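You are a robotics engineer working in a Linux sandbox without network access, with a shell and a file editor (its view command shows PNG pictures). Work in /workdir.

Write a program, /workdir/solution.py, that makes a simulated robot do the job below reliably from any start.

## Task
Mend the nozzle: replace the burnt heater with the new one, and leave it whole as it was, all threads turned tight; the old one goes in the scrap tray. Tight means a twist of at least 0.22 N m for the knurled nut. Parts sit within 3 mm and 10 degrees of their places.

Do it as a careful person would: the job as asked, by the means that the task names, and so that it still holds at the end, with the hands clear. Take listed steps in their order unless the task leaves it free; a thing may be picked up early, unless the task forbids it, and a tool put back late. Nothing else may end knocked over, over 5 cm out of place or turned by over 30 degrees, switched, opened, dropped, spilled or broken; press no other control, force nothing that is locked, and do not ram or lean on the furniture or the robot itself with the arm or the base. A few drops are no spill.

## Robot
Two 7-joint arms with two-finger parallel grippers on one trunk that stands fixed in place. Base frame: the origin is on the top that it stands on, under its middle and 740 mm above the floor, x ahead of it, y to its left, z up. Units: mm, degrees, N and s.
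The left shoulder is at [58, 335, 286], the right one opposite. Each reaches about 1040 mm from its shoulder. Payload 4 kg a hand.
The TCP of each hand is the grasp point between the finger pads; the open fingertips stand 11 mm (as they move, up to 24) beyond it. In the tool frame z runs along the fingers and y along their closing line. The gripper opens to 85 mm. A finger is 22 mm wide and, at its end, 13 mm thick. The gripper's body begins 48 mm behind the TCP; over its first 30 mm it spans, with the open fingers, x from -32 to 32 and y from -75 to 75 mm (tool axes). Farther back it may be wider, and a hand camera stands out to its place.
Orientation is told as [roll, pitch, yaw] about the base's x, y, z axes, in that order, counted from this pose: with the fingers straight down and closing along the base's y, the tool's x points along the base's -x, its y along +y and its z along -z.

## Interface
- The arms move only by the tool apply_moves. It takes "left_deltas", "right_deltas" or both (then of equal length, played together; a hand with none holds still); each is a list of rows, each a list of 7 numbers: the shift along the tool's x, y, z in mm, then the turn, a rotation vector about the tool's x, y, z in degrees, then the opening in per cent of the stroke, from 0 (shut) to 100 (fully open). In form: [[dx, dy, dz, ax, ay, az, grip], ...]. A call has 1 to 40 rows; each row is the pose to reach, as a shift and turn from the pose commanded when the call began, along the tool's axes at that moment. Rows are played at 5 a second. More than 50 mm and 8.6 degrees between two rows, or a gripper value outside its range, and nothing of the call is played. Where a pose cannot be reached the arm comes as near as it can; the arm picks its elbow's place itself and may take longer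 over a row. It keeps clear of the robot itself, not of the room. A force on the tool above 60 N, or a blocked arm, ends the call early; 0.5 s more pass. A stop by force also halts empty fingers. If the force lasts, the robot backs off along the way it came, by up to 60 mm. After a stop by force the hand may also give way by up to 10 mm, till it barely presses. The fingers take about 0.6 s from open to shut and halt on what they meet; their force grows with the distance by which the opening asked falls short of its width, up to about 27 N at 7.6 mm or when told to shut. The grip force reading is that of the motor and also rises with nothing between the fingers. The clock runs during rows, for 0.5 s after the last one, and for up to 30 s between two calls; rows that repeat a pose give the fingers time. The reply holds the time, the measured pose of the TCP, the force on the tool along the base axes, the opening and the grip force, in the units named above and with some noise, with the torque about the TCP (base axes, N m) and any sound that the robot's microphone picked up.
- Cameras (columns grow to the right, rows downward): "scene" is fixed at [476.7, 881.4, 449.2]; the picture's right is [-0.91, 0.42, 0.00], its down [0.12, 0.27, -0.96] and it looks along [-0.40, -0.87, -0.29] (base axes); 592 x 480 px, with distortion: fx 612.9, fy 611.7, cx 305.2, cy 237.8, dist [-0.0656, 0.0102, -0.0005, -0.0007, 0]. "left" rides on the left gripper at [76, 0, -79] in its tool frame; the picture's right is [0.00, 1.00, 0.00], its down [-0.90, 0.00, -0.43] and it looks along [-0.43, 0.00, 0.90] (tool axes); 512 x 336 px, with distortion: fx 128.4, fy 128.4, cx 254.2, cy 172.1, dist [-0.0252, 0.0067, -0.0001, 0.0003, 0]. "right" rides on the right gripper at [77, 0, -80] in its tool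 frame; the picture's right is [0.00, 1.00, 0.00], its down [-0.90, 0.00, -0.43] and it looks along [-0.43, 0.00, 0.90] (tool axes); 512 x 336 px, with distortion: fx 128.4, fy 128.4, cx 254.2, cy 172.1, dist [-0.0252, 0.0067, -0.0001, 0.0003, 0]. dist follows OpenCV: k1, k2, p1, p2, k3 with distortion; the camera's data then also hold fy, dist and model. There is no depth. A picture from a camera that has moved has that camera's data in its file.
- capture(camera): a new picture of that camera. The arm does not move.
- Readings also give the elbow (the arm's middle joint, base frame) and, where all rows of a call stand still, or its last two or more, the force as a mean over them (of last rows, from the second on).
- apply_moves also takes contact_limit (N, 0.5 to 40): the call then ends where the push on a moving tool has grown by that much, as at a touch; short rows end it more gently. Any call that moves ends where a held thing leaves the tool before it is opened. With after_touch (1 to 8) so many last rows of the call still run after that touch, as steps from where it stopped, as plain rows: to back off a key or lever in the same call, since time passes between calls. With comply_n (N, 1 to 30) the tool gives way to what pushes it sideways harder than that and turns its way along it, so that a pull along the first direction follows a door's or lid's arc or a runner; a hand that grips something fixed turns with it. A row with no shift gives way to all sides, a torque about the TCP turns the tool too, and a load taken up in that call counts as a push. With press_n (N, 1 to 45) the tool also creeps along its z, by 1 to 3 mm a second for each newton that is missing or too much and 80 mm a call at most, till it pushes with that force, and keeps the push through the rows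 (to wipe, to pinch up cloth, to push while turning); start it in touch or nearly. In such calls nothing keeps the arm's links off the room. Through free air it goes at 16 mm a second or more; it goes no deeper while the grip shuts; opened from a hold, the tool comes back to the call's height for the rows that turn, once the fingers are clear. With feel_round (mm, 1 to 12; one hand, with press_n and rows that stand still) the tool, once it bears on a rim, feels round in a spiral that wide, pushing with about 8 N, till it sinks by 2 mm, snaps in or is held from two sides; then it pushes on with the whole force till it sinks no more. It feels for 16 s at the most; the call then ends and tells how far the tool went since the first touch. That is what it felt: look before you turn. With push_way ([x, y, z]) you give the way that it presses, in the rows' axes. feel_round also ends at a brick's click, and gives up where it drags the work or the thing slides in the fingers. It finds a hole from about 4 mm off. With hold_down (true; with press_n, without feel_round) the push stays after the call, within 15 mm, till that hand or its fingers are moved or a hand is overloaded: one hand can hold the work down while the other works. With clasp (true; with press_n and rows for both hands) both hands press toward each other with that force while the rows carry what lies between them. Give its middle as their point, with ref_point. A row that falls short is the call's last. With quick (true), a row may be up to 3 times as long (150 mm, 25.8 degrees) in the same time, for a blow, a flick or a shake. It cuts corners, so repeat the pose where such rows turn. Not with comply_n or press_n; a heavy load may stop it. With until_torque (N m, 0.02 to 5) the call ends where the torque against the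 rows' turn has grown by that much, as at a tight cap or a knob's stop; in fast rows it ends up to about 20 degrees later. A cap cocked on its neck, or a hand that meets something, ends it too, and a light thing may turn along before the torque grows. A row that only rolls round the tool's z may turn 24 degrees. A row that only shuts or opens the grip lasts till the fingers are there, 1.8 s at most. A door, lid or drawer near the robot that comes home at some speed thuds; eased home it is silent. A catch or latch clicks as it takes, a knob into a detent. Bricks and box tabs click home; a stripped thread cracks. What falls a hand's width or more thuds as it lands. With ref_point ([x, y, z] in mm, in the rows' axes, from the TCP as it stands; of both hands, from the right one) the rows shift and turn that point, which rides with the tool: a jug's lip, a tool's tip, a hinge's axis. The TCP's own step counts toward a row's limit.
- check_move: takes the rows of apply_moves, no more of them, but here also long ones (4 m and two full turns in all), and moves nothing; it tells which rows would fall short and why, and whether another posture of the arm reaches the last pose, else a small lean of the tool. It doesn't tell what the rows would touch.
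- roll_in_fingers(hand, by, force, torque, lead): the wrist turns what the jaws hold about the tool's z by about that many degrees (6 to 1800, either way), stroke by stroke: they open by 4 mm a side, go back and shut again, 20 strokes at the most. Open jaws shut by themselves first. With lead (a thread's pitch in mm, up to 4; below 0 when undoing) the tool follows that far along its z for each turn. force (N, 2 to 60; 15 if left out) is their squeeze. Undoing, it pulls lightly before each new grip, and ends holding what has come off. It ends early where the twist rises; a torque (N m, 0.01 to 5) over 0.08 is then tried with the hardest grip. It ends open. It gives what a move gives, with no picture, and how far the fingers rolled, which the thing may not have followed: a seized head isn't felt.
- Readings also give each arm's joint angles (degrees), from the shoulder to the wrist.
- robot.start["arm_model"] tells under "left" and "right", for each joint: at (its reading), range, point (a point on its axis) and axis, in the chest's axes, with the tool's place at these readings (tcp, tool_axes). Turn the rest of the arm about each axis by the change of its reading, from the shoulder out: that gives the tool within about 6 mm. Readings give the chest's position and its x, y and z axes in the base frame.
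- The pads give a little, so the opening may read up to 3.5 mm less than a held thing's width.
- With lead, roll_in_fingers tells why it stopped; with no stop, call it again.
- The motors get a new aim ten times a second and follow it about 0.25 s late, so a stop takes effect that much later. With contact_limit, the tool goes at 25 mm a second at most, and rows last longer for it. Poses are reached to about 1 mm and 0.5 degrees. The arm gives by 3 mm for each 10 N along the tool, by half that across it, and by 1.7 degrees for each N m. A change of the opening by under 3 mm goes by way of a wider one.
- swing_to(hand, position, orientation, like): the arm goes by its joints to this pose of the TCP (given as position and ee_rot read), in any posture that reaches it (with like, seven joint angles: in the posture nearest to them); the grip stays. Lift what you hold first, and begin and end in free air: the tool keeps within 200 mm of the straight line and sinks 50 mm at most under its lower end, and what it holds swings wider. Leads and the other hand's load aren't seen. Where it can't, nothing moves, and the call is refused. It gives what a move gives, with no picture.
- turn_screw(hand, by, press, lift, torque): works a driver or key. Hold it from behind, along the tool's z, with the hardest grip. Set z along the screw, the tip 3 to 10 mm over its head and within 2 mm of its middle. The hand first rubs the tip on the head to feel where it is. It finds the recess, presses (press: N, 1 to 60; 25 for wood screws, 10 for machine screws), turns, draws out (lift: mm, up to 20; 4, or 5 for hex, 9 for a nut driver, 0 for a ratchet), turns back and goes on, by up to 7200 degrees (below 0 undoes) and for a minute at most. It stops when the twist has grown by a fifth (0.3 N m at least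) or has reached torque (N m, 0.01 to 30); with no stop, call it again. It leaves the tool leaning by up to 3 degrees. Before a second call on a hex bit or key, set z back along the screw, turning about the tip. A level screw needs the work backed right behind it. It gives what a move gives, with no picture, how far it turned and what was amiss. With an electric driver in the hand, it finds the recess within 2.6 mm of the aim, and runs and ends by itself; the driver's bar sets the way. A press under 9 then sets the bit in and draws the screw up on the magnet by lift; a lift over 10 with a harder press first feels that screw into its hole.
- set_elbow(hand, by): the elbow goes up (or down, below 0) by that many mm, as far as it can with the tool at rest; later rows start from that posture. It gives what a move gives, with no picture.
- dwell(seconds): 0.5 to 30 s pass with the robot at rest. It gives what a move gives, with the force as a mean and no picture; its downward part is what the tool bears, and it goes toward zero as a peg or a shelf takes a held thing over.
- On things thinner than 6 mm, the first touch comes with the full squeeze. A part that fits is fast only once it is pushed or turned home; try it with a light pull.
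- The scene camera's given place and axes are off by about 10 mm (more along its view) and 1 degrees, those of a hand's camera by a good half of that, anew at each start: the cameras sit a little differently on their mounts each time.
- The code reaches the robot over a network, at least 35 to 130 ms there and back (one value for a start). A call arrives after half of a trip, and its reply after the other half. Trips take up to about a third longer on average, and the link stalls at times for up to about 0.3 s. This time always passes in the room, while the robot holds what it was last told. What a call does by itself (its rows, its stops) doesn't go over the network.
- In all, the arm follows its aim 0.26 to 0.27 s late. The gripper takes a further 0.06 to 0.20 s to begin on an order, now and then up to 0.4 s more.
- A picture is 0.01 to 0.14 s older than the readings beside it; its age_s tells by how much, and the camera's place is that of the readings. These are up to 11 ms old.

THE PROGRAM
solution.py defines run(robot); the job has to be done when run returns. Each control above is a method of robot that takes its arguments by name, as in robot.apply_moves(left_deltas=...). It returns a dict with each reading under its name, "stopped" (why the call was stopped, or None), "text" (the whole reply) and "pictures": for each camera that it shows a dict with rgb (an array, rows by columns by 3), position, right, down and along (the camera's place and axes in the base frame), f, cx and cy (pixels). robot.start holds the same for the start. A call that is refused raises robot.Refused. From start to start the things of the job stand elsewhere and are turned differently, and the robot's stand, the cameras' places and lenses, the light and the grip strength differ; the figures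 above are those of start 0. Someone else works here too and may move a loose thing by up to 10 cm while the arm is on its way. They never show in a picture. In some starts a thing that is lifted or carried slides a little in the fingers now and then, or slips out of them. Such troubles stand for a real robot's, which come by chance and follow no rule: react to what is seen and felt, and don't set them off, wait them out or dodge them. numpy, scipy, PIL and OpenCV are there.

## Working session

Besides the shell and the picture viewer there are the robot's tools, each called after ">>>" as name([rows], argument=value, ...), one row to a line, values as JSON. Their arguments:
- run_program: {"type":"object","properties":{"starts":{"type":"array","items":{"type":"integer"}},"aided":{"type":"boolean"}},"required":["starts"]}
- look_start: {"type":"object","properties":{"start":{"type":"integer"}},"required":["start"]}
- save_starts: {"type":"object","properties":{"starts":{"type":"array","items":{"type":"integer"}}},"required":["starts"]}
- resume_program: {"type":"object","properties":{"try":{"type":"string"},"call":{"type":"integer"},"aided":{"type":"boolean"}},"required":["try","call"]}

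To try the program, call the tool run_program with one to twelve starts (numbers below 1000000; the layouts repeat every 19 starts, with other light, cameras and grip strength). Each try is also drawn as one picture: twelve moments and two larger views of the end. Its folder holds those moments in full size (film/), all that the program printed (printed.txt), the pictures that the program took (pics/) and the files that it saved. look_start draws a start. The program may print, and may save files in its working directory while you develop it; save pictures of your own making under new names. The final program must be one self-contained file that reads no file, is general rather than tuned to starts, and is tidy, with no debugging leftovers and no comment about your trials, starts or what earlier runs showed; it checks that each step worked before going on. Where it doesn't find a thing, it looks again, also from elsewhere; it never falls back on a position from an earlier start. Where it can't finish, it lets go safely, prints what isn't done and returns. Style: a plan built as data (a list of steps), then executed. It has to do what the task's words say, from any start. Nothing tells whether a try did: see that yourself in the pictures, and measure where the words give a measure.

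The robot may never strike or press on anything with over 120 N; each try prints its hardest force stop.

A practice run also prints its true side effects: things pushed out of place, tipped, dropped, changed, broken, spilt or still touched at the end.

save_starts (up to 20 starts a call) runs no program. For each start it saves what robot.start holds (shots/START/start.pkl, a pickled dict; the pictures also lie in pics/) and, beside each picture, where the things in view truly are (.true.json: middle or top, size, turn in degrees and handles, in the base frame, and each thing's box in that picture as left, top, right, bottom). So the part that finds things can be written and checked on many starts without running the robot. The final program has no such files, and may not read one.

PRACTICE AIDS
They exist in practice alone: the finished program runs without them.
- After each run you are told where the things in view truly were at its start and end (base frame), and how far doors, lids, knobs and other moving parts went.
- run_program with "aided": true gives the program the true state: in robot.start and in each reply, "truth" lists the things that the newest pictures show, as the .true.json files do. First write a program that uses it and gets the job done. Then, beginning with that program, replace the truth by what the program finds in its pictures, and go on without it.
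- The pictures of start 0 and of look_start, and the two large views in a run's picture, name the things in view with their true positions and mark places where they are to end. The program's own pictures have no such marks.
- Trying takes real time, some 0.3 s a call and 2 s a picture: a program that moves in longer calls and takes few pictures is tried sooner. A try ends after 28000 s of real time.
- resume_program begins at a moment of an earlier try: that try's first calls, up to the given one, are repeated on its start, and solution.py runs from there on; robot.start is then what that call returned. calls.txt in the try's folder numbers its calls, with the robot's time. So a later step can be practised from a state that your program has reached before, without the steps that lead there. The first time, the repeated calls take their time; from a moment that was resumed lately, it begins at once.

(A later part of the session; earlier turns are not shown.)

```bash
cd /workdir && cat src/e_plan.py src/f_eyes.py
```

```text
# ---------------------------------------------------------------- the bench, and ways to move a part on it

YAWS = np.arange(0.0, 360.0, 10.0)
TILTS = np.array([0.0, 15.0, -15.0, 30.0, -30.0, 45.0, 60.0])
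RIGHTING_GRIPS = [(0, 60), (0, 45), (180, -45), (180, -30), (180, -15)]
UNEXPLORED = block(at(), (-900, -900, 0), (900, 900, 275))
NO_WAY = -1000.0

Move = namedtuple('Move', 'score arm grip goal place')


def hover_height(pose, place):
    """How far a part has to rise from where it stands before it can go sideways."""
    return POST_TOP + 12 - pose[2, 3] if place == 'post' else 55.0


def merit(margin):
    return np.where(margin >= 1, np.minimum(margin, 24) + margin / 50, NO_WAY)


def best_of(moves, purpose):
    move = max(moves, key=lambda move: move.score, default=None)
    if move is None or move.score < NO_WAY / 2:
        raise Trouble(f'no arm has room to {purpose}')
    return move


class Bench:
    """What is known of the things on the bench, and of the room that they leave."""

    def __init__(self, arms):
        self.arms = arms
        self.worker = self.work_yaws = None
        self.things = things_of_the_job()
        self.tray, self.leaflet = self.things['scrap tray'], self.things['leaflet']
        self.bumps, self.barred = [], []

    @property
    def post(self):
        return self.things['nozzle'].pose

    @property
    def centre(self):
        """The foot of the post or, while that is unknown, a point before the robot."""
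        return np.array([100.0, 0, 0]) if self.post is None else place_of(self.post)

    def seat(self, part):
        return raised(self.post, part.seat)

    def by_post(self, point, within):
        return norm((point - self.centre)[:2]) < within

    def in_tray(self, part):
        return np.all(np.abs(part.middle(np.linalg.inv(self.tray.pose) @ part.pose)[:2]) < TRAY[:2])

    def solids(self, without=None, over_post=False):
        """All that stands on the bench, but for one thing and, if asked, all that is on the post."""
        solids = MAST + self.bumps + [solid for arm in self.arms for solid in pedestal(arm.shoulder)]
        for thing in self.things.values():
            away = thing is without or thing.place == 'hand' or (over_post and thing.place == 'post')
            solids += placed(thing.shape, thing.pose) if thing.pose is not None and not away else []
        return solids

    def obstacles(self, arm, without=None, over_post=False):
        """The solids and the other arm, which is taken to be at rest."""
        other, = (a for a in self.arms if a is not arm)
        rest = other.rest_pose()
        resting = arm_solids(other.shoulder, posture(other.shoulder, rest)[1], rest) + hand_solids(rest, STROKE)
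        return self.solids(without, over_post) + resting + [UNEXPLORED] * (self.leaflet.pose is None)

    def unless_barred(self, arm, tools, margins):
        """The margins, made negative for poses like those that the arm has failed to reach."""
        for who, tool in self.barred:
            alike = (norm(place_of(tools - tool)[..., :2]) < 30) & (norm(norm((tools - tool)[..., :3, :3])) < 0.55)
            margins = np.where(alike & (who is arm), -1, margins)
        return margins

    def lookout(self, target, distance, used, arms):
        """A move to a pose from which a hand's camera sees a point, away from the camera places used so far."""
        tilts = TILTS[:5, None]
        tools = tool_pose(*target, YAWS, tilts) @ at(z=-distance)
        eyes = place_of(tools @ CAMERA)
        novelty = np.min([norm(eyes - eye) / (distance + 110) for eye in used] + [np.full(eyes.shape[:2], 0.8)], 0)
        seen = in_sight(eyes, target + 0.3 * (eyes - target), self.solids())
        moves = []
        for arm in arms:
            margins = self.unless_barred(arm, tools, arm.room(tools, arm.clear_width, self.obstacles(arm), arm.load))
            scores = merit(margins - 6) + 60 * (novelty + seen) - 0.4 * np.abs(tilts) - 30 * (arm is not self.worker)
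            moves.append(Move(scores.max(), arm, None, tools.reshape(-1, 4, 4)[np.argmax(scores)], None))
        return best_of(moves, 'look from another side')

    def margins(self, arm, part, tools, pose, place):
        """The arm's margin at tool poses that hold a part at about a pose, and on the way up from them."""
        heights = np.linspace(0, hover_height(pose, place), 3 + (place == 'post'))
        way_up = np.array([raised(tools, height) for height in heights])
        margins = arm.room(way_up, part.clear_opening, self.obstacles(arm, part, place == 'post')).min(0)
        return self.unless_barred(arm, tools, margins)

    def grip_scores(self, part, pose, place, arms, tilts):
        """How good each arm, tilt and yaw is for holding a part that stands at a pose."""
        scores = np.full((2, len(TILTS), len(YAWS)), NO_WAY)
        tools = at(*place_of(pose), YAWS) @ np.array([part.grip(tilt) for tilt in TILTS[:tilts]])[:, None]
        for arm in arms:
            cost = 0.3 * np.abs(TILTS[:tilts, None]) + 8 * (arm is not self.worker)
            scores[self.arms.index(arm), :tilts] = merit(self.margins(arm, part, tools, pose, place)) - cost
        return scores

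    def outline(self):
        """Hull of the feet of all that is known to stand on the bench."""
        circle = carry(spin('z', YAWS), [(1.0, 0, 0)])[:, 0]
        corners = np.array([(x, y, 0) for x in (-1, 1) for y in (-1, 1)])
        feet = [arm.shoulder + 47 * circle for arm in self.arms]
        feet += [48 * circle, carry(self.post, corners * PLATE), carry(self.tray.pose, corners * TRAY),
                 carry(self.leaflet.pose, corners * (210, 0, 0))]
        return cv2.convexHull(np.vstack(feet)[:, :2].astype(np.float32))

    def spots(self, part, place):
        """Spots in the tray or on the bench where a part can stand, each with its cost, the best first."""
        if place == 'tray':
            return [(self.tray.pose @ at(x, y, TRAY_FLOOR), np.hypot(x, y) / 5) for x in (0, -20, 20) for y in (0, -6, 6)]
        steps = np.arange(-360, 361, 12.0)
        spots = carry(self.post, [(x, y, 0) for x in steps for y in steps])
        outline = self.outline()
        inside = np.array([cv2.pointPolygonTest(outline, (x, y), True) for x, y, _ in spots]) - part.radius
        solids = self.solids(part) + [block(self.tray.pose, np.negative(TRAY), TRAY)]
        gap = np.min([distance_to(solids, spots + (0, 0, z)) for z in (3, 50, 100)], 0) - part.reach
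        cost = 0.04 * norm(spots - self.centre) - 0.4 * np.minimum(gap, 32) - 0.2 * np.minimum(inside, 30)
        chosen = []
        for index in np.argsort(cost):
            if gap[index] > 10 and inside[index] > -20 and all(norm(spots[index] - spots[k]) > 30 for k in chosen):
                chosen.append(index)
        return [(at(*spots[index]), cost[index] - cost[chosen[0]]) for index in chosen[:45]]

    def settings_down(self, arm, part, grip, place):
        """Moves that stand a part, held with a given grip, in the tray or on the bench."""
        moves = []
        for spot, cost in self.spots(part, place):
            goals = spot @ at(yaw=YAWS)
            turning = np.abs(wrap(yaw_of(goals @ grip) - yaw_of(arm.aim))) / 90
            scores = merit(self.margins(arm, part, goals @ grip, spot, place)) - cost - turning
            moves.append(Move(scores.max(), arm, grip, goals[np.argmax(scores)], place))
        return moves

    def move_from_hand(self, arm, place):
        """The best move for a part that is held already: to the tray if that is its place, or else to the bench."""
        grip, places = np.linalg.inv(arm.hold), ['bench'] + ['tray'] * (place == 'tray')
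        moves = [move._replace(score=move.score + 100 * (where == place))
                 for where in places for move in self.settings_down(arm, arm.part, grip, where)]
        return best_of(moves, f'put the {arm.part.name} down')

    def righting_move(self, part):
        """The best move that stands a fallen part up again."""
        moves = []
        for arm, (turn, tilt) in product(self.arms, RIGHTING_GRIPS):
            grip = part.fallen_grip(turn, tilt)
            first = merit(self.margins(arm, part, part.pose @ grip, part.pose, 'bench')) - 8 * (arm is not self.worker)
            if first > NO_WAY / 2:
                moves += [move._replace(score=min(move.score, first) + (move.score + first) / 10)
                          for move in self.settings_down(arm, part, grip, 'bench')]
        return best_of(moves, f'stand the {part.name} up')

    def goals(self, part, place):
        """Where the part may end, each with the scores of the grips there."""
        if place == 'post':
            scores = self.grip_scores(part, self.seat(part), place, [self.worker], 1)
            plug_hidden = np.interp(np.abs(wrap(YAWS - yaw_of(self.post))), (55, 56, 110), (-NO_WAY, 10, 0))
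            return [(self.seat(part), scores - plug_hidden * (part.key == 'plug'))]
        arms, tilts = (self.arms, len(TILTS)) if place == 'tray' else ([self.worker], 1)
        return [(spot, self.grip_scores(part, spot, place, arms, tilts) - cost) for spot, cost in self.spots(part, place)]

    def next_move(self, part, place):
        """The best move that brings a part to its place, or else to a spot from which it can be brought there."""
        def hops(start, end):
            """Scores by turn of the part, arm, tilt and yaw at the start."""
            turns = np.arange(len(YAWS))
            return np.array([np.minimum(start, np.roll(end, -k, -1)) - abs(wrap(YAWS[k])) / 90 for k in turns])

        def best(scores, goal, goal_place):
            turn, arm, tilt, yaw = np.unravel_index(np.argmax(scores), scores.shape)
            grip = spin('z', YAWS[yaw] - yaw_of(part.pose)) @ part.grip(TILTS[tilt])
            if not (keyed and goal_place == 'post'):
                goal = at(*place_of(goal), yaw_of(part.pose) + YAWS[turn])
            return Move(scores.max(), self.arms[arm], grip, goal, goal_place)

        if part.fallen:
            return self.righting_move(part)
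        keyed = bool(part.key) and place == 'post'
        needed = round((yaw_of(self.post) - yaw_of(part.pose)) / 10) % len(YAWS)
        allowed = np.where(keyed & (np.arange(len(YAWS)) != needed), NO_WAY, 0.0)
        arms = [self.worker] if part.place == 'post' else self.arms
        start = self.grip_scores(part, part.pose, part.place, arms, len(TILTS))
        goals = self.goals(part, place)
        moves = [best(hops(start, end) + allowed[:, None, None, None], goal, place) for goal, end in goals]
        if max(move.score for move in moves) < 0:
            ends = np.max([end for _, end in goals], 0)
            for spot, cost in self.spots(part, 'bench'):
                middle = self.grip_scores(part, spot, 'bench', self.arms, len(TILTS))
                onward = hops(middle, ends).max((1, 2, 3))
                onward = np.roll(onward[::-1], needed + 1) if keyed else np.full(len(YAWS), onward.max())
                first = hops(start, middle)
                both = np.minimum(first, onward[:, None, None, None]) + (first + onward[:, None, None, None]) / 10
                moves.append(best(both - cost / 2 - 14, spot, 'bench'))
        return best_of(moves, f'bring the {part.name} to the {place}')

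    def choose_worker(self):
        """Take the arm with the most room at the post, and note the yaws through which it can turn there."""
        nut, runs = self.things['nut'], []
        tools = at(*place_of(self.seat(nut)), YAWS) @ nut.grip(0)
        for arm in self.arms:
            margins = np.minimum(self.margins(arm, nut, tools, self.seat(nut), 'post'), 40)
            runs += [(arm, first, np.roll(margins, -k)[:count])
                     for k, first in enumerate(YAWS) for count in range(6, 28)]
        self.worker, first, margins = max(runs, key=lambda run: np.sum(run[2]) if min(run[2]) >= 4 else min(run[2]))
        if min(margins) < 1:
            raise Trouble('neither arm has room to work on the nozzle')
        self.work_yaws = first + YAWS[:len(margins)]


# ---------------------------------------------------------------- seeing the things

SEEN = 0.3
MOUNT_DOUBT = (3.5, 3.5, 3.5, 0.4, 0.4, 0.4)


class Eyes:
    """The cameras, how they are mounted, and the views taken since anything last moved."""

    def __init__(self, robot, bench):
        self.robot, self.bench = robot, bench
        self.mounts, self.views = {}, []

    def look(self, camera):
        blockers = []
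        for arm in self.bench.arms:
            blockers += arm_solids(arm.shoulder, arm.reading('elbow'), arm.pose)
            blockers += (finger_solids if arm.name == camera else hand_solids)(arm.pose, arm.width)
        picture = self.robot.capture(camera=camera)['pictures'][camera]
        self.views.append(View(camera, picture, self.mounts.get(camera, np.eye(4)), blockers))

    def look_afresh(self, camera):
        self.views = []
        self.look(camera)

    def measure_nozzle(self, camera, movable):
        """Find how a camera is mounted from its views of the nozzle and, if asked, where exactly that stands."""
        post = self.bench.things['nozzle']
        views, solids = [view for view in self.views if view.camera == camera], self.bench.solids(over_post=True)
        doubt = np.multiply((6, 6, 0, 0, 0, 3), movable)
        pose, mount = fit(post.model, post.pose, views, solids, doubt, post.pose, MOUNT_DOUBT)
        for view in views:
            view.frame = view.frame @ mount
        self.mounts[camera] = self.mounts.get(camera, np.eye(4)) @ mount
        if movable:
            if rating(post.model, pose, views, solids) < 1.5 * SEEN:
                raise Trouble('the pictures of the nozzle do not agree')
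            post.pose = max(pose, pose @ at(yaw=180), key=lambda way: self.plate_shown(way, views))

    def plate_shown(self, pose, views):
        """How well the blue in the views agrees with the parts of the plate that the nozzle's fork leaves in sight."""
        points = carry(pose, [(x, y, PLATE[2]) for x in range(-45, 46, 5) for y in range(-55, 56, 5)])
        hiding, total = placed(self.bench.things['nozzle'].model.hiding, pose), 0.0
        for view in views:
            blue = sample(view.maps['blue'], view.pixels(carry(np.linalg.inv(view.frame), points[None])))
            total += np.sum((blue - 0.5) * in_sight(place_of(view.frame), points, hiding + view.blockers))
        return total

    def with_plug(self, part, pose):
        """A standing heater's pose, turned to where the nearest views show its plug; None if they do not."""
        views = sorted(self.views, key=lambda view: norm(place_of(view.frame - pose)))[:4]
        solids, turns = self.bench.solids(part), np.arange(0, 360, 5)
        totals, weights = np.hstack([sum(match(PLUG_TOP, pose @ at(yaw=[turn]), view, solids, 1.5, 0.8) for view in views)
                                     for turn in turns])
        evidence = totals - 0.2 * weights
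        turn = turns[np.argmax(evidence)]
        if evidence.max() < evidence[np.abs(wrap(turns - turn)) > 30].max(initial=0) + 2:
            return None
        return fit(PLUG_TOP, pose @ at(yaw=turn), views, solids, (0, 0, 0, 0, 0, 2.5), pose)[0]

    def on_post(self, part):
        """The rating and pose of a part if it has dropped over the post."""
        solids = self.bench.solids(part)
        poses = at(*place_of(self.bench.post)[:2], np.arange(part.seat, POST_TOP - 10, 1.5), yaw_of(self.bench.post))
        pose = poses[np.argmax(sum(match(part.model, poses, view, solids, 1.5, 0.5)[0] for view in self.views))]
        return rating(part.model, pose, self.views, solids), pose

    def locate(self, thing, around):
        """Search the views for a thing, far and wide round a point, and set its pose if they tell it.

        Returns where the thing was glimpsed, or None.
        """
        grade, pose = find(thing.model, thing.stances, self.views, self.bench.solids(thing), around, 600)
        place = thing.place
        if isinstance(thing, Part) and thing.last_seen is not None and self.bench.by_post(thing.last_seen, 25):
            grade, pose, place = max((grade, pose, place), (*self.on_post(thing), 'post'), key=lambda guess: guess[0])
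        if grade < SEEN:
            return None
        thing.pose = self.with_plug(thing, pose) if thing.name == 'new heater' and pose[2, 2] > 0.5 else pose
        if isinstance(thing, Part) and thing.pose is not None:
            thing.place = 'tray' if self.bench.in_tray(thing) else place
        return thing.middle(pose)

    def confirm(self, thing):
        """Correct a thing's pose by the newest views. Returns whether they show it about there."""
        solids, turnable = self.bench.solids(thing), thing is self.bench.tray or thing.fallen
        doubt = (3.5, 3.5, 0, 0, 0, 5 * turnable)
        pose, _ = fit(thing.model, thing.pose, self.views, solids, doubt, at(*thing.middle(thing.pose)))
        if rating(thing.model, pose, self.views, solids) < SEEN:
            return False
        turned = self.with_plug(thing, pose) if thing.name == 'new heater' and not thing.fallen else None
        thing.pose = pose if turned is None else turned
        return True

    def check_hold(self, arm):
        """See how a part sits in the fingers, and correct the arm's hold if it has slid."""
        self.look_afresh(arm.name)
        part, tool = arm.part, arm.pose
        pads = tool @ at(z=fingertip(arm.width) - 8)
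        expected = tool @ arm.hold
        pose, _ = fit(part.model, expected, self.views, [], (3, 0, 4, 0, 4, 0), pads)
        if rating(part.model, pose, self.views, []) < max(1.2 * rating(part.model, expected, self.views, []), SEEN):
            pose = expected
        turned = self.with_plug(part, pose) if part.name == 'new heater' and not part.fallen else None
        arm.hold = np.linalg.inv(tool) @ (pose if turned is None else turned)
```

```bash
cd /workdir && cat src/g_job.py
```

```text
# ---------------------------------------------------------------- the steps of the job

SHIFTS = [at(yaw=a) @ at(r, yaw=-a) for r, step in ((1.2, 90), (2.2, 60), (3.4, 45)) for a in range(0, 360, step)]
TURNS = [at(yaw=sign * angle) for angle in np.arange(3.5, 22, 3.5) for sign in (1, -1)]
FIRM_TWIST = 0.33
SEARCH_ROUND = np.vstack([np.zeros((3, 3)), place_of(at(yaw=np.arange(7) * 360 * 3 / 7) @ at(220))])


class Job:
    """The steps that the plan names. Each one checks its result, raises Trouble if it is bad, and can be run again."""

    def __init__(self, robot):
        readings = dict(robot.start)
        self.arms = [Arm(robot, name, readings) for name in ('left', 'right')]
        self.bench = Bench(self.arms)
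        self.eyes = Eyes(robot, self.bench)
        self.nut = self.bench.things['nut']
        self.threaded, self.undone = True, 0.0

    # ---- getting about

    def travel(self, arm, goal, opening=STROKE):
        """Move one arm on a clear path, after sending the other one to its rest."""
        for other in self.arms:
            if other is not arm and norm(place_of(other.aim - other.rest_pose())) > 10:
                self.drive(other, other.rest_pose(), STROKE)
        self.drive(arm, goal, opening)

    def drive(self, arm, goal, opening):
        why = arm.travel(goal, self.bench.obstacles(arm), opening)
        if why and (why == NO_ROUTE or not arm.part):
            self.bench.barred.append((arm, goal))
        if why:
            raise Trouble(f'the {arm.name} arm did not get there: {why}')

    def recover(self):
        """Note a part that has slipped out, and bring the hands up to where they can move freely."""
        for arm in self.arms:
            slipped = arm.part and not arm.grips(arm.part)
            if slipped:
                arm.part.lose(place_of(arm.pose @ arm.hold))
                arm.part = None
            if not arm.part and not arm.opening:
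                arm.set_opening(max(arm.width, 52) + 20)
            lowest = place_of(arm.pose @ (arm.hold if arm.part else at(z=24)))
            clear = POST_TOP + 12 if self.bench.by_post(lowest, 30) else 60
            if lowest[2] < clear:
                arm.go(raised(arm.aim, clear - lowest[2]), 10)
            if slipped:
                self.eyes.look_afresh(arm.name)

    def withdraw(self):
        for arm in self.arms:
            if arm.part:
                self.put(self.bench.move_from_hand(arm, 'bench'))
        self.travel(self.bench.worker, self.bench.worker.rest_pose())

    # ---- finding things

    def look_round(self):
        """Raise both hands and swing them to their rests, taking pictures of the bench on the way."""
        for rank, arm in enumerate(sorted(self.arms, key=lambda arm: -arm.side * arm.pose[1, 3])):
            arm.go(raised(arm.aim, max(0, 400 - arm.aim[2, 3])))
            lookouts = [tool_pose(330, arm.side * 100, 400, 180 - arm.side * 10),
                        tool_pose(330, arm.side * 450, 400, 180 + arm.side * 10), arm.rest_pose()]
            for lookout in lookouts[1 - rank:]:
                arrived = arm.swing(lookout)
                self.eyes.look(arm.name)
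            if not arrived:
                raise Trouble(f'the {arm.name} arm cannot get out of the way')
        self.eyes.look('scene')

    def look_at(self, target, distance, arms=None):
        """Take a picture of a point from a side from which it has not been seen yet."""
        arms = arms or [arm for arm in self.arms if arm.part] or self.arms
        for attempt in range(3, -1, -1):
            move = self.bench.lookout(target, distance, [place_of(view.frame) for view in self.eyes.views], arms)
            try:
                self.travel(move.arm, move.goal, move.arm.clear_width)
                return self.eyes.look(move.arm.name)
            except Trouble as trouble:
                if NO_ROUTE not in str(trouble) or not attempt:
                    raise

    def seek(self, name):
        """Find a thing in the pictures at hand, or else in new ones from more and more places."""
        thing = self.bench.things[name]
        around = self.bench.centre if thing.last_seen is None else thing.last_seen * (1, 1, 0)
        for offset in SEARCH_ROUND:
            glimpse = self.eyes.locate(thing, around)
            if thing.pose is not None:
                return
            self.look_at(*((around + offset, 330) if glimpse is None else (glimpse, 90)))
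        raise Trouble(f'the {name} is nowhere to be seen')

    def survey_nozzle(self):
        """Look down on the nozzle and all round it, with the arm that stands farther from it."""
        self.bench.worker = max(self.arms, key=lambda arm: norm(arm.shoulder - self.bench.centre))
        for _ in range(2):
            self.look_at(self.bench.centre, 330, [self.bench.worker])

    def calibrate(self, arm, movable=False):
        for _ in range(4):
            self.look_at(self.bench.centre + 115 * UP, 85, [arm])
        self.eyes.measure_nozzle(arm.name, movable)

    def measure_nozzle(self):
        """Look closely at the nozzle from several sides, which also tells how the hand's camera is mounted."""
        self.bench.choose_worker()
        self.calibrate(self.bench.worker, True)
        for name in ('nut', 'ring', 'guard', 'burnt heater'):
            self.bench.things[name].pose = self.bench.seat(self.bench.things[name])
        self.bench.choose_worker()

    def confirm(self, thing):
        """Make sure from the newest picture that a thing is where it is thought to be."""
        if not self.eyes.confirm(thing):
            thing.lose(place_of(thing.pose))
            raise Trouble(f'the {thing.name} is not where it was')

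    # ---- moving parts

    def bring(self, name, place):
        """Bring a part to the post, the bench or the tray, by way of the bench if need be."""
        part = self.bench.things[name]
        for _ in range(5):
            for thing in (self.bench.tray, part):
                if thing.pose is None:
                    self.seek(thing.name)
            if part.place == place != 'post':
                return
            holder = next((arm for arm in self.arms if arm.part is part), None)
            move = self.bench.move_from_hand(holder, place) if holder else self.bench.next_move(part, place)
            if move.arm.name not in self.eyes.mounts:
                self.calibrate(move.arm)
            if not holder:
                self.pick(part, move)
            self.put(move)
            if part.place == place:
                return
        raise Trouble(f'the {name} does not get to the {place}')

    def pick(self, part, move):
        arm, up, planned = move.arm, hover_height(part.pose, part.place), part.pose @ move.grip
        self.travel(arm, raised(planned, up), part.clear_opening)
        if part.place != 'post':
            self.eyes.look_afresh(arm.name)
            self.confirm(part)
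        tool = part.pose @ move.grip
        if norm(place_of(tool - planned)) > 7 or norm(step_between(planned, tool)[3:]) > 10:
            raise Trouble(f'the {part.name} has shifted')
        blocked = arm.play([raised(tool, up)] * 2) or arm.play(at(z=np.r_[np.arange(up, 0, -5), 0]) @ tool, contact_limit=8)
        if not blocked:
            arm.set_opening(0)
        if blocked or not arm.grips(part):
            arm.let_go(part.clear_opening, raised(tool, up))
            self.bench.barred += [(arm, tool)] * bool(blocked)
            part.lose(place_of(part.pose))
            self.eyes.look_afresh(arm.name)
            raise Trouble(f'the fingers missed the {part.name}')
        self.lift(arm, part)

    def lift(self, arm, part):
        """Raise a part that the fingers have shut on."""
        tool = at(*place_of(arm.pose - arm.aim)) @ arm.aim
        arm.part, arm.hold = part, np.linalg.inv(tool) @ part.pose
        arm.hold[1, 3] = 0
        up, part.place = hover_height(part.pose, part.place), 'hand'
        why = arm.go(raised(arm.aim, up), 10)
        if why or not arm.grips(part):
            raise Trouble(f'the {part.name} did not come up: {why}')

    def put(self, move):
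        arm, part, goal = move.arm, move.arm.part, move.goal
        up, righted = hover_height(goal, move.place), part.fallen
        self.travel(arm, raised(goal, up) @ np.linalg.inv(arm.hold))
        self.eyes.check_hold(arm)
        if move.place == 'tray':
            self.confirm(self.bench.tray)
        arm.go(raised(goal, up) @ np.linalg.inv(arm.hold))
        if move.place == 'post':
            self.thread_on(arm, raised(goal, PITCH * THREAD_TURN / 360 * (part is self.nut)))
        elif abs(self.lower(arm, goal)) > 7:
            self.bench.bumps.append(drum(goal, part.radius, 0, 40))
            raise Trouble(f'the {part.name} did not come to rest at the height of the {move.place}')
        part.pose, part.place = goal, move.place
        arm.let_go(part.clear_opening, raised(arm.aim, up))
        self.eyes.look_afresh(arm.name)
        if move.place == 'post':
            self.check_plug(part)
        elif righted:
            part.lose(place_of(goal))
        else:
            self.confirm(part)

    def check_plug(self, part):
        seen = self.eyes.with_plug(part, part.pose) if part.key == 'plug' else None
        if seen is not None and abs(wrap(yaw_of(seen) - yaw_of(part.pose))) > 15:
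            part.pose = seen
            raise Trouble('the plug is not in the fork')

    def lower(self, arm, goal):
        """Lower the held part till it touches. Returns how far above the goal its foot then is."""
        tool = goal @ np.linalg.inv(arm.hold)
        start = arm.aim[2, 3] - tool[2, 3]
        heights = np.r_[np.arange(start - 2, 9, -5.0), np.arange(min(start - 1, 8), -8, -2.0)]
        arm.play(at(z=heights) @ tool, contact_limit=5)
        if not arm.grips(arm.part):
            raise Trouble(f'the {arm.part.name} slipped out of the fingers')
        return arm.pose[2, 3] - tool[2, 3]

    def thread_on(self, arm, seat):
        """Lower the held part over the post, feeling for the way where it catches."""
        part, shifts, turns, goal, looked_at = arm.part, list(SHIFTS), list(TURNS), seat, np.inf
        while (above := self.lower(arm, goal)) > 3.0:
            on_key = part.key and 6 < above < 24
            if abs(above - looked_at) > 3:
                looked_at = above
                arm.go(raised(arm.aim, 3))
                self.eyes.check_hold(arm)
            elif not (turns if on_key else shifts):
                raise Trouble(f'the {part.name} does not go down the post')
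            elif on_key and part.key == 'slot':
                self.feel_for_slot(arm, seat)
                turns = turns[4:]
            else:
                goal = seat @ (turns if on_key else shifts).pop(0)
                arm.go(raised(arm.aim, 2.5))
            tool = goal @ np.linalg.inv(arm.hold)
            arm.go(raised(tool, arm.aim[2, 3] - tool[2, 3]))

    def feel_for_slot(self, arm, seat):
        """Turn the guard, pressing it lightly on the plug, till its slot drops over that."""
        first, last = self.stroke_yaws()
        tools = lambda yaws: at(*place_of(seat)[:2], height, yaws) @ arm.part.grip(0)
        height = arm.pose[2, 3] - arm.part.grip(0)[2, 3]
        for _ in range(int(400 / (last - first)) + 2):
            now = last - (last + 20 - yaw_of(arm.aim)) % 360 + 20
            if arm.play(raised(tools(np.r_[now, now, np.arange(now, last, 5.0)]), -3), until_torque=0.3):
                arm.hold = np.linalg.inv(arm.pose @ at(yaw=6)) @ at(*place_of(arm.pose @ arm.hold), yaw_of(seat))
                return
            self.regrip(arm, arm.part, tools, first)
        raise Trouble('the slot of the guard does not find the plug')

    def regrip(self, arm, part, tools, yaw):
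        """Open the fingers, turn the wrist to a yaw and shut them on a part; tools gives the poses for yaws."""
        now = self.bench.work_yaws.mean() + wrap(yaw_of(arm.aim) - self.bench.work_yaws.mean())
        way = tools(np.linspace(now, yaw, int(abs(now - yaw) / 20) + 2))
        poses = np.concatenate([way[:1], way[:1], way, way[-1:].repeat(4, 0)])
        why = arm.play(poses, [2 * part.radius + 13] * (len(poses) - 3) + [0] * 3)
        if why or not arm.grips(part):
            raise Trouble(f'the fingers missed the {part.name}: {why}')

    # ---- the nut

    def stroke_yaws(self):
        """The tool's yaws at the two ends of a stroke on the post; undoing goes from the first to the second."""
        yaws = self.bench.work_yaws
        half = min(90, (yaws[-1] - yaws[0]) / 2 - 5)
        return yaws.mean() - half, yaws.mean() + half

    def on_nut(self, yaws, further=0.0):
        """Tool poses that hold the nut where it is on its thread, or when it is undone further."""
        rise = PITCH * (np.clip(self.undone, 0, THREAD_TURN) + further) / 360
        return at(*self.bench.centre[:2], self.nut.seat + rise, yaws) @ self.nut.grip(0)

    def reach_nut(self, yaw):
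        arm, tool = self.bench.worker, self.on_nut(yaw)
        self.travel(arm, raised(tool, 45), self.nut.clear_opening)
        if arm.go(tool, 5, contact_limit=8):
            raise Trouble('the fingers do not get down to the nut')

    def stroke(self, start, turns, **options):
        """Take the nut at a yaw and turn it through the rows of turns. Returns why that ended early, or None."""
        arm = self.bench.worker
        self.regrip(arm, self.nut, self.on_nut, start)
        why = arm.play(self.on_nut(start + turns, turns), **options)
        self.undone += turns[-1] / 2 + wrap(yaw_of(arm.pose) - start - turns[-1] / 2)
        return why

    def unscrew(self):
        """Undo the nut stroke by stroke till it yields to a light pull, and lift it off."""
        arm, nut = self.bench.worker, self.nut
        if not self.threaded:
            return
        first, last = self.stroke_yaws()
        self.reach_nut(first)
        for _ in np.arange(0, THREAD_TURN + 720, last - first):
            if why := self.stroke(first, np.linspace(0, last - first, int((last - first) / 18) + 2)[1:]):
                raise Trouble(f'the nut does not turn: {why}')
            if self.undone > THREAD_TURN - 200 and not arm.go(raised(arm.aim, 8), 2, contact_limit=5):
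                self.threaded, nut.pose = False, at(*self.bench.centre[:2], arm.pose[2, 3] - nut.grip(0)[2, 3])
                return self.lift(arm, nut)
        raise Trouble('the nut does not come off')

    def screw_on(self):
        """Run the nut down stroke by stroke, slowly towards the end, till a second pull finds it tight."""
        arm, nut = self.bench.worker, self.nut
        first, last = self.stroke_yaws()
        if not self.threaded:
            self.bring('nut', 'post')
            self.threaded, self.undone = True, THREAD_TURN
        self.reach_nut(last)
        tight = False
        while self.undone > -720:
            fast = np.arange(15, min(last - first, self.undone - 100) + 1, 15.0)
            turns = np.r_[fast, np.arange(15 * len(fast), last - first, 1.2 if tight else 2.5)[1:]]
            before, was_tight = self.undone, tight
            tight = self.stroke(last, -turns, until_torque=FIRM_TWIST)
            if tight and self.undone > 400:
                raise Trouble('the nut jams on its thread')
            if tight and was_tight and before - self.undone < 20:
                arm.let_go(nut.clear_opening, raised(arm.aim, 45))
                return
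        self.threaded, nut.pose = False, raised(self.bench.seat(nut), PITCH * THREAD_TURN / 360)
        raise Trouble('the nut does not get tight')


PLAN = [
    ('look round the bench', Job.look_round),
    ('find the nozzle', Job.seek, 'nozzle'),
    ('look at it from above', Job.survey_nozzle),
    ('find the leaflet', Job.seek, 'leaflet'),
    ('measure the nozzle', Job.measure_nozzle),
    ('find the scrap tray', Job.seek, 'scrap tray'),
    ('find the new heater', Job.seek, 'new heater'),
    ('unscrew the nut', Job.unscrew),
    ('set the nut aside', Job.bring, 'nut', 'bench'),
    ('set the clamp ring aside', Job.bring, 'ring', 'bench'),
    ('set the heat guard aside', Job.bring, 'guard', 'bench'),
    ('put the burnt heater in the scrap tray', Job.bring, 'burnt heater', 'tray'),
    ('fit the new heater', Job.bring, 'new heater', 'post'),
    ('refit the heat guard', Job.bring, 'guard', 'post'),
    ('refit the clamp ring', Job.bring, 'ring', 'post'),
    ('screw the nut on tight', Job.screw_on),
    ('take the hands away', Job.withdraw),
]


def attempt(job, robot, step, arguments, tries):
    """Run a step, recovering and running it again after trouble. Returns whether it worked."""
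    for _ in range(tries):
        try:
            step(job, *arguments)
            return True
        except (Trouble, robot.Refused) as trouble:
            print(f'Trouble: {trouble}.')
            job.recover()
    return False


def run(robot):
    job = Job(robot)
    for index, (title, step, *arguments) in enumerate(PLAN):
        print(f'Step {index + 1}: {title}.')
        if not attempt(job, robot, step, arguments, 7):
            attempt(job, robot, Job.withdraw, (), 2)
            print('Not done: ' + '; '.join(title for title, *_ in PLAN[index:]) + '.')
            return
    print('The nozzle is mended.')
```

```bash
cd /workdir && cat dev/build.sh dev/logx.py dev/shadow.py dev/mkresume.py dev/p1.py dev/vlib.py dev/data.py dev/mont.py dev/fake.py
```

```text
#!/bin/bash
# build.sh final|shadow [extra dev files]
cd /workdir
case $1 in
final) cat src/*.py > solution.py;;
shadow) cat src/*.py dev/logx.py dev/shadow.py ${@:2} > solution.py;;
esac
python -c "import ast;ast.parse(open('solution.py').read())"


# ================= dev only
import builtins, pickle, time
_log = open('log.txt', 'w')
def log(*a): builtins.print(*a, file=_log, flush=True)
class Spy:
    """wraps the robot: logs calls, saves pictures with the truth"""
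    def __init__(s, robot):
        s.r = robot; s.start = robot.start; s.Refused = robot.Refused; s.n = 0; s.t0 = time.time(); s.last = dict(robot.start); s.calls = 0; s.truth = {}
        s.note(robot.start)
        pickle.dump(robot.start, open('start.pkl', 'wb'))
    def note(s, r):
        for t in r.get('truth', []):
            if 'centre' in t or t['name']=='scrap tray':
                o = s.truth.get(t['name']); s.truth[t['name']] = t
    def __getattr__(s, name):
        def f(**kw):
            t = time.time()
            if 'onstate' in s.__dict__: s.onstate()
            try: r = getattr(s.r, name)(**kw)
            except s.Refused as e:
                s.calls += 1
                log('   #%d REFUSED' % s.calls, name, str(e)[:300]); raise
            s.calls += 1; s.note(r)
            if name == 'capture':
                pickle.dump(dict(r, readings={k: v for k, v in s.last.items() if k not in ('pictures', 'text', 'truth', 'arm_model')}, known=dict(s.truth), tag=getattr(s, 'tag', None) if 'tag' in s.__dict__ else None), open('snap%03d_%s.pkl' % (s.n, kw['camera']), 'wb'))
                log('   #%d snap%03d_%s' % (s.calls, s.n, kw['camera'])); s.n += 1
            elif name == 'check_move':
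                if 'fall short' in r['text']: log('   #%d check' % s.calls, r['text'][:100], '...', r['text'][-160:])
            else:
                s.last.update(r)
                h = kw.get('hand') or [k[:-7] for k in kw if k.endswith('_deltas')][0]
                ex = {k: v for k, v in r.items() if not k.startswith(('left', 'right', 'chest')) and k not in ('text', 'truth', 'pictures', 'stopped', 'time_s') and not k.startswith('stopped')}
                log(('   #%d %s %s t%.0f/%.0f p%s r%s F%s T%.2f w%.1f q%s %s %s' % (s.calls, name[:5], h[0], r['time_s'], time.time() - s.t0, r[h + '_position'], r[h + '_ee_rot'], r.get(h + '_mean force', r[h + '_wrist_force']), r[h + '_wrist_torque'][2], r[h + '_grip_width'], [round(q) for q in r[h + '_joint angles']], (r['stopped'] or '').replace('stopped in row', 'STOP').replace('; the commanded pose is now the measured one', '').replace(' (left hand)', '').replace(' (right hand)', '').replace('the force on the tool changed by as much as was asked; the commanded pose now lies on the row\'s line, as far along as the tool got', 'touch'), ex or '')).replace(',', ''))
            return r
        return f


TN={'nut':'knurled nut','ring':'clamp ring','guard':'heat guard','burnt heater':'burnt heater','new heater':'heater','scrap tray':'scrap tray','leaflet':'leaflet','nozzle':'knurled nut'}
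SPY=None
np.set_printoptions(suppress=True,precision=1,linewidth=200)
def true_pose(t,th):
    if th.name=='scrap tray': return at(*t.get('top',t.get('centre'))[:2],0,t['yaw'])
    if th.name=='leaflet': return at(*t['centre'][:2],0,t['yaw'])@at(0,-96.5,0)
    if th.name=='nozzle': return at(*t['centre'][:2],0,t['yaw']-90)
    return at(*t['centre'],t['yaw']-90)@at(-11.5*(th.key=='plug'),0,-th.height/2)
def err(th,pose):
    t=SPY.truth.get(TN[th.name])
    if pose is None or t is None: return f'{th.name} pose={None if pose is None else np.r_[place_of(pose),yaw_of(pose)]} truth={t}'
    if 20<t.get('tilt',0) or pose[2,2]<0.8: return f'{th.name} FALLEN mid={th.middle(pose)} axis={pose[:3,2].round(2).tolist()} truth={t}'
    P=true_pose(t,th); return f'{th.name} at {place_of(pose)} err {place_of(pose-P)} yaw {wrap(yaw_of(pose)-yaw_of(P)):.1f} tilt {np.degrees(np.arccos(min(pose[2,2],1))):.1f}/{t.get("tilt")}'
def hook(cls,name,after=None,before=None):
    f=getattr(cls,name)
    def g(s,*a,**k):
        b=before(s,*a) if before else None; t=time.time(); r=f(s,*a,**k)
        if after: log(name,after(s,r,b,*a),'%.1fs'%(time.time()-t))
        return r
    setattr(cls,name,g)
_rating=rating; RAT=[]
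def rating(m,p,v,s):
    r=_rating(m,p,v,s); RAT.append(round(float(r),2)); return r
def rats():
    r=list(RAT); RAT.clear(); return r
def tag(s,cam):
    B=s.bench; SPY.tag=dict(things={n:(p.place,p.pose,p.last_seen) for n,p in B.things.items()},mounts=dict(s.mounts),hold={a.name:(a.part.name,a.hold) for a in B.arms if a.part},fresh=not s.views,why=[f.function for f in inspect.stack()[2:6]])
import inspect
hook(Eyes,'look',before=tag)
hook(Eyes,'locate',lambda s,r,b,th,*a:f'{err(th,th.pose)} {th.place} glimpse={r} {rats()}')
hook(Eyes,'confirm',lambda s,r,b,th:f'{r} {err(th,th.pose)} moved {place_of(th.pose-b)} {rats()}',lambda s,th:th.pose)
hook(Eyes,'measure_nozzle',lambda s,r,b,c,m:f"{err(s.bench.things['nozzle'],s.bench.post) if m else ''} mount {step_between(np.eye(4),s.mounts[c])} {rats()}")
hook(Eyes,'check_hold',lambda s,r,b,a:f'{err(a.part,a.pose@a.hold)} change {step_between(b,a.hold)} {rats()}',lambda s,a:a.hold.copy())
hook(Eyes,'with_plug',lambda s,r,b,p,pose:'none' if r is None else err(p,r))
hook(Job,'lower',lambda s,r,b,a,g:f'{a.part.name} above {r:.1f}')
hook(Job,'stroke',lambda s,r,b,*a:f'undone {s.undone:.0f} {bool(r)}')
hook(Bench,'choose_worker',lambda s,r,b:f'{s.worker.name} {s.work_yaws[[0,-1]]}')
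for n in('next_move','move_from_hand'): hook(Bench,n,lambda s,r,b,*a:f'{r.arm.name} {r.place} score {r.score:.0f} put {tool_numbers(r.goal@r.grip)}')
def print(*a):
    log('==',*a)
    if not a[0].startswith('Step'): builtins.print(a[0][:150])
RESUME=None; STEP=[0]; STATES=open('states.pkl','wb')
def getstate(J):
    B=J.bench
    return dict(call=SPY.calls,step=STEP[0],things={n:(p.place,p.pose,p.last_seen) for n,p in B.things.items()},mounts=J.eyes.mounts,worker=B.worker and B.worker.name,yaws=B.work_yaws,nut=(J.threaded,J.undone),arms={a.name:(a.aim,a.opening,a.part and a.part.name,a.hold) for a in J.arms})
def setstate(J,S):
    B=J.bench
    for n,v in S['things'].items(): p=B.things[n]; p.place,p.pose,p.last_seen=v
    J.eyes.mounts=S['mounts']; B.work_yaws=S['yaws']; J.threaded,J.undone=S['nut']
    for a in J.arms:
        if a.name==S['worker']: B.worker=a
        if a.name in S['arms']: a.aim,a.opening,n,a.hold=S['arms'][a.name]; a.part=B.things.get(n)
def prelude(J): pass
_init=Job.__init__
def init(J,robot):
    _init(J,robot); SPY.onstate=lambda:(pickle.dump(getstate(J),STATES),STATES.flush())
    if RESUME: setstate(J,RESUME); SPY.calls=RESUME['call']; J.recover(); prelude(J)
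Job.__init__=init
_attempt=attempt
def attempt(job,robot,step,arguments,tries):
    k=[i for i,p in enumerate(PLAN) if p[1] is step and list(p[2:])==list(arguments)][0]; STEP[0]=k
    if RESUME and k<RESUME['step']: return True
    return _attempt(job,robot,step,arguments,tries)
_run=run
def run(robot):
    global SPY
    if RESUME:
        for k,v in RESUME['start'].items(): robot.start.setdefault(k,v)
    SPY=Spy(robot)
    try: _run(SPY)
    except SystemExit: pass
    except Exception:
        import traceback; log(traceback.format_exc()); builtins.print(traceback.format_exc()[-400:])
# mkresume.py run_dir call  -> dev/res.py (append to the shadow build)
import sys,pickle,base64,glob,os,numpy as np
d,call=sys.argv[1],int(sys.argv[2]); S=None
if os.path.exists(d+'/states.pkl'):
    f=open(d+'/states.pkl','rb')
    try:
        while True:
            s=pickle.load(f)
            if s['call']==call: S=s
    except EOFError: pass
else:
    t=pickle.load(open(sorted(glob.glob(d+'/snap*.pkl'))[-1],'rb'))['tag']; th=t['things']; th['new heater']=('bench',None,th['new heater'][1][:3,3])
    S=dict(call=call,step=12,things=th,mounts=t['mounts'],worker='left',yaws=np.arange(330,591,10.),nut=(False,1600),arms={})
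st=pickle.load(open(d+'/start.pkl','rb')); S['start']={k:v for k,v in st.items() if k not in('pictures','text','truth')}
open('/workdir/dev/res.py','w').write("import base64\nRESUME=pickle.loads(base64.b64decode(%r))\n"%base64.b64encode(pickle.dumps(S)).decode()); print('step',S['step'])
def prelude(J):
    B=J.bench; a=B.worker; h=B.things['new heater']; J.eyes.look_afresh(a.name)
    for d in (330,90,90,90):
        g=J.eyes.locate(h,h.last_seen); h.pose=None; J.look_at(g if g is not None else h.last_seen,d)
    J.eyes.locate(h,h.last_seen)
    for n in ('guard','burnt heater'):
        p=B.things[n]; best=None
        grip0=tool_pose(0,0,p.height-13,0,-30)@at(z=8-fingertip(2*p.radius))
        m=B.margins(a,p,at(*place_of(p.pose),YAWS)@grip0,p.pose,'bench'); y=YAWS[np.argmax(m)]; grip=at(yaw=y-yaw_of(p.pose))@grip0
        if m.max()<1: log('no grip',n); continue
        J.pick(p,Move(0,a,grip,None,'bench'))
        for spot,cost in B.spots(p,'bench'):
            goals=spot@at(yaw=YAWS)@at(z=p.radius)@spin('y',90)@at(z=-p.height/2)@at(yaw=yaw_of(p.pose)-y)
            m=B.margins(a,p,goals@grip,spot,'bench'); gap=distance_to(B.solids(p),place_of(spot)+(0,0,10))
            sc=min(m.max(),20)+min(gap,90)/3
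            if best is None or sc>best[0]: best=(sc,goals[np.argmax(m)])
        goal=best[1]; J.travel(a,raised(goal,55)@grip); J.lower(a,raised(goal,0)); a.let_go(p.clear_opening,raised(a.aim,55)); p.lose(p.middle(goal)); J.eyes.look_afresh(a.name)
        for d in (330,90,90,90):
            g=J.eyes.locate(p,p.last_seen); p.pose=None; J.look_at(g if g is not None else p.last_seen,d)
        J.eyes.locate(p,p.last_seen)
    raise SystemExit
import sys,time; sys.path.insert(0,'/workdir/dev')
from data import *
from mont import mont
from PIL import Image,ImageDraw
import os
for n in('a_geom','b_vision','c_things','d_arm','e_plan','f_eyes','g_job'):
    if os.path.exists(f'/workdir/src/{n}.py'): exec(compile(open(f'/workdir/src/{n}.py').read(),n,'exec'))
np.set_printoptions(suppress=True,precision=2,linewidth=200)
def tool_of(rd,n):
    P=at(*rd[n+'_position']); P[:3,:3]=Rotation.from_euler('xyz',rd[n+'_ee_rot'],degrees=True).as_matrix(); return P@FINGERS_DOWN
def fingers(tool,w):
    tip=fingertip(w); out=[block(tool,(-32,-70,-80),(32,70,-48))]
    for s in(0,180): out+=[block(tool@spin('z',s),(-13,w/2-1,tip-45),(13,w/2+15,tip+2)),block(tool@spin('z',s),(-21,w/2+3,-60),(21,w/2+35,tip-36))]
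    return out
def mkview(r,mount=np.eye(4)):
    n,p=pic(r); rd=r['readings']; bl=[]
    if n!='scene': bl=fingers(tool_of(rd,n),rd[n+'_grip_width'])
    v=View(n,p,mount,bl); v.r=r; return v
def draw(M,pose,view,solids=[],half=45,sc=4,text=''):
    model=M.prisms; frame=view.frame; solids=solids+placed(M.hiding,pose)+MAST
    T=np.linalg.inv(frame)@pose; u,v,_=view.pixels(carry(T@model[-1].pose,[(0,0,model[-1].height/2)])); 
    u2,v2,_=view.pixels(carry(T@model[0].pose,[(0,0,model[0].height/2)])); x0,y0=int((u[0]+u2[0])/2-half),int((v[0]+v2[0])/2-half)
    im=Image.fromarray(view.picture['rgb']).crop((x0,y0,x0+2*half,y0+2*half)).resize((2*half*sc,)*2,Image.BICUBIC); d=ImageDraw.Draw(im)
    for pr in model:
        Tc=T@pr.pose; e=place_of(np.linalg.inv(Tc))[None]; P,o,k=edges(pr,e); ok=k[0]>0
        if solids: ok&=in_sight(place_of(frame),carry(pose@pr.pose,P[0]),solids+view.blockers)
        u,v,_=view.pixels(carry(Tc,P[0]))
        for a,b,kk in zip(u[ok],v[ok],k[0][ok]):
            a,b=(a+.5-x0)*sc,(b+.5-y0)*sc; d.ellipse([a-1.2,b-1.2,a+1.2,b+1.2],fill=(0,255,0) if kk==1 else (0,255,255))
    d.text((2,2),text,fill=(255,0,255)); return im
def true_post(T):
    n=T['knurled nut']; return at(*n['centre'][:2],0,n['yaw']-90)
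def tagview(r):
    n,p=pic(r); rd=r['readings']; t=r['tag']; bl=[]
    for a,y in(('left',335),('right',-335)):
        T=tool_of(rd,a); bl+=arm_solids(np.array([58,y,286.]),np.array(rd[a+'_elbow']),T)+(finger_solids if a==n else hand_solids)(T,rd[a+'_grip_width'])
    v=View(n,p,t['mounts'].get(n,np.eye(4)),bl); v.r=r; return v
TN={'nut':'knurled nut','ring':'clamp ring','guard':'heat guard','burnt heater':'burnt heater','new heater':'heater','scrap tray':'scrap tray','leaflet':'leaflet','nozzle':'knurled nut'}
def tpose(t,th): return at(*t['centre'],t['yaw']-90)@at(-11.5*(th.key=='plug'),0,-th.height/2)
import glob,pickle,os,numpy as np
SURVEY={int(d.split('start')[1]):d for p in('011','013','014') for d in glob.glob(f'/workdir/runs/{p}_start*')}
def snaps(d):
    return [(f,pickle.load(open(f,'rb'))) for f in sorted(glob.glob(d+'/snap*.pkl'))]
def pic(r): return list(r['pictures'].items())[0]
def truth(d):
    T={}
    for r in [pickle.load(open(d+'/start.pkl','rb'))]+[r for f,r in snaps(d)]:
        for t in r.get('truth',[]): T.setdefault(t['name'],t)
    return T
import sys,glob,pickle,numpy as np
from PIL import Image,ImageDraw
def load(f):
    r=pickle.load(open(f,'rb')); return list(r['pictures'].values())[0]
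def mont(ims,cols,out='/tmp/m.png'):
    w=max(i.size[0] for i in ims);h=max(i.size[1] for i in ims)
    W=Image.new('RGB',(w*cols,h*((len(ims)+cols-1)//cols)))
    for j,im in enumerate(ims): W.paste(im,((j%cols)*w,(j//cols)*h))
    W.save(out)
if __name__=='__main__':
    # mont.py out cols scale x0,y0,x1,y1 files...
    out,cols,sc,box=sys.argv[1],int(sys.argv[2]),float(sys.argv[3]),sys.argv[4]
    ims=[]
    for f in sys.argv[5:]:
        im=Image.fromarray(load(f)['rgb']) if f.endswith('pkl') else Image.open(f).convert('RGB')
        if box!='-': im=im.crop(tuple(map(int,box.split(','))))
        im=im.resize((int(im.size[0]*sc),int(im.size[1]*sc)),Image.BICUBIC)
        ImageDraw.Draw(im).text((3,3),'/'.join(f.split('/')[-2:]),fill=(255,0,255)); ims.append(im)
    mont(ims,cols,out)
# kinematic stand-in for the robot, with true poses for eyes: checks the job's logic and planning offline
exec(open('/workdir/dev/vlib.py').read())
TN={'scrap tray':'scrap tray','leaflet':'leaflet','nozzle':'knurled nut','new heater':'heater'}
def true_pose(T,n):
    t=T[TN[n]]
    if n=='scrap tray': return at(*t.get('top',t.get('centre'))[:2],0,t['yaw'])
    if n=='leaflet': return at(*t['centre'][:2],0,t['yaw'])@at(0,-96.5,0)
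    return at(*t['centre'][:2],0,t['yaw']-90)@at(-11.5*(n=='new heater'))
class R:
    Refused=KeyError
def setup(s,verbose=False):
    d=SURVEY[s]; T=truth(d); r=R(); r.start=pickle.load(open(d+'/start.pkl','rb')); J=Job(r); J.rows=0; J.T=T
    Arm.pose=property(lambda a:a.aim); Arm.width=property(lambda a:a.opening); Arm.grips=lambda a,p:True; Arm.can_follow=lambda *a:True
    def play(a,poses,openings=None,**k):
        a.rows(poses,0); a.aim=poses[-1]; J.rows+=len(poses)+2.5
        if openings is not None: a.opening=float(np.ravel(openings)[-1]) or 41.
        if 'until_torque' in k and J.undone<50: a.aim=poses[0]; return 'stop'
        if k.get('contact_limit')==5 and J.threaded and J.undone<1490: return 'stop'
    Arm.play=play
    for a in J.arms: a.aim=a.rest_pose()
    E=J.eyes
    class V: pass
    def look(c):
        v=V(); a=[a for a in J.arms if a.name==c][0]; v.frame=a.aim@CAMERA; E.views.append(v)
        if verbose and len(E.views)>1: print('  look',c,tool_numbers(a.aim))
    E.look=look
    def locate(th,around): th.pose=true_pose(T,th.name) if th.last_seen is None else at(*th.last_seen)
    E.locate=locate; E.confirm=lambda th:True; E.check_hold=lambda a:None; E.with_plug=lambda *a:None
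    E.measure_nozzle=lambda c,m:E.mounts.update({c:0})
    def lower(a,g): a.aim=g@np.linalg.inv(a.hold); J.rows+=25; return 0
    J.lower=lower
    put=J.put
    def put2(m):
        if verbose or m.score<6 or m.arm is not J.bench.worker: print('  ',m.arm.part.name,m.place,m.arm.name,'%.0f'%m.score,tool_numbers(m.arm.aim),tool_numbers(m.goal@m.grip))
        put(m)
    J.put=put2
    return J,r
np.set_printoptions(precision=0)
POSE=Arm.pose
if __name__=='__main__':
  for s in (map(int,sys.argv[1:]) if sys.argv[1:] else sorted(SURVEY)):
    Arm.pose=POSE; J,r=setup(s,len(sys.argv)>1); t=time.time()
    for title,step,*args in PLAN[1:]:
        if not attempt(J,r,step,args,4): print('FAIL',title); break
    print(s,J.bench.worker.name,J.bench.work_yaws[[0,-1]],J.bench.centre[:2],'rows',J.rows,'%.0fs'%(time.time()-t),flush=True)
```

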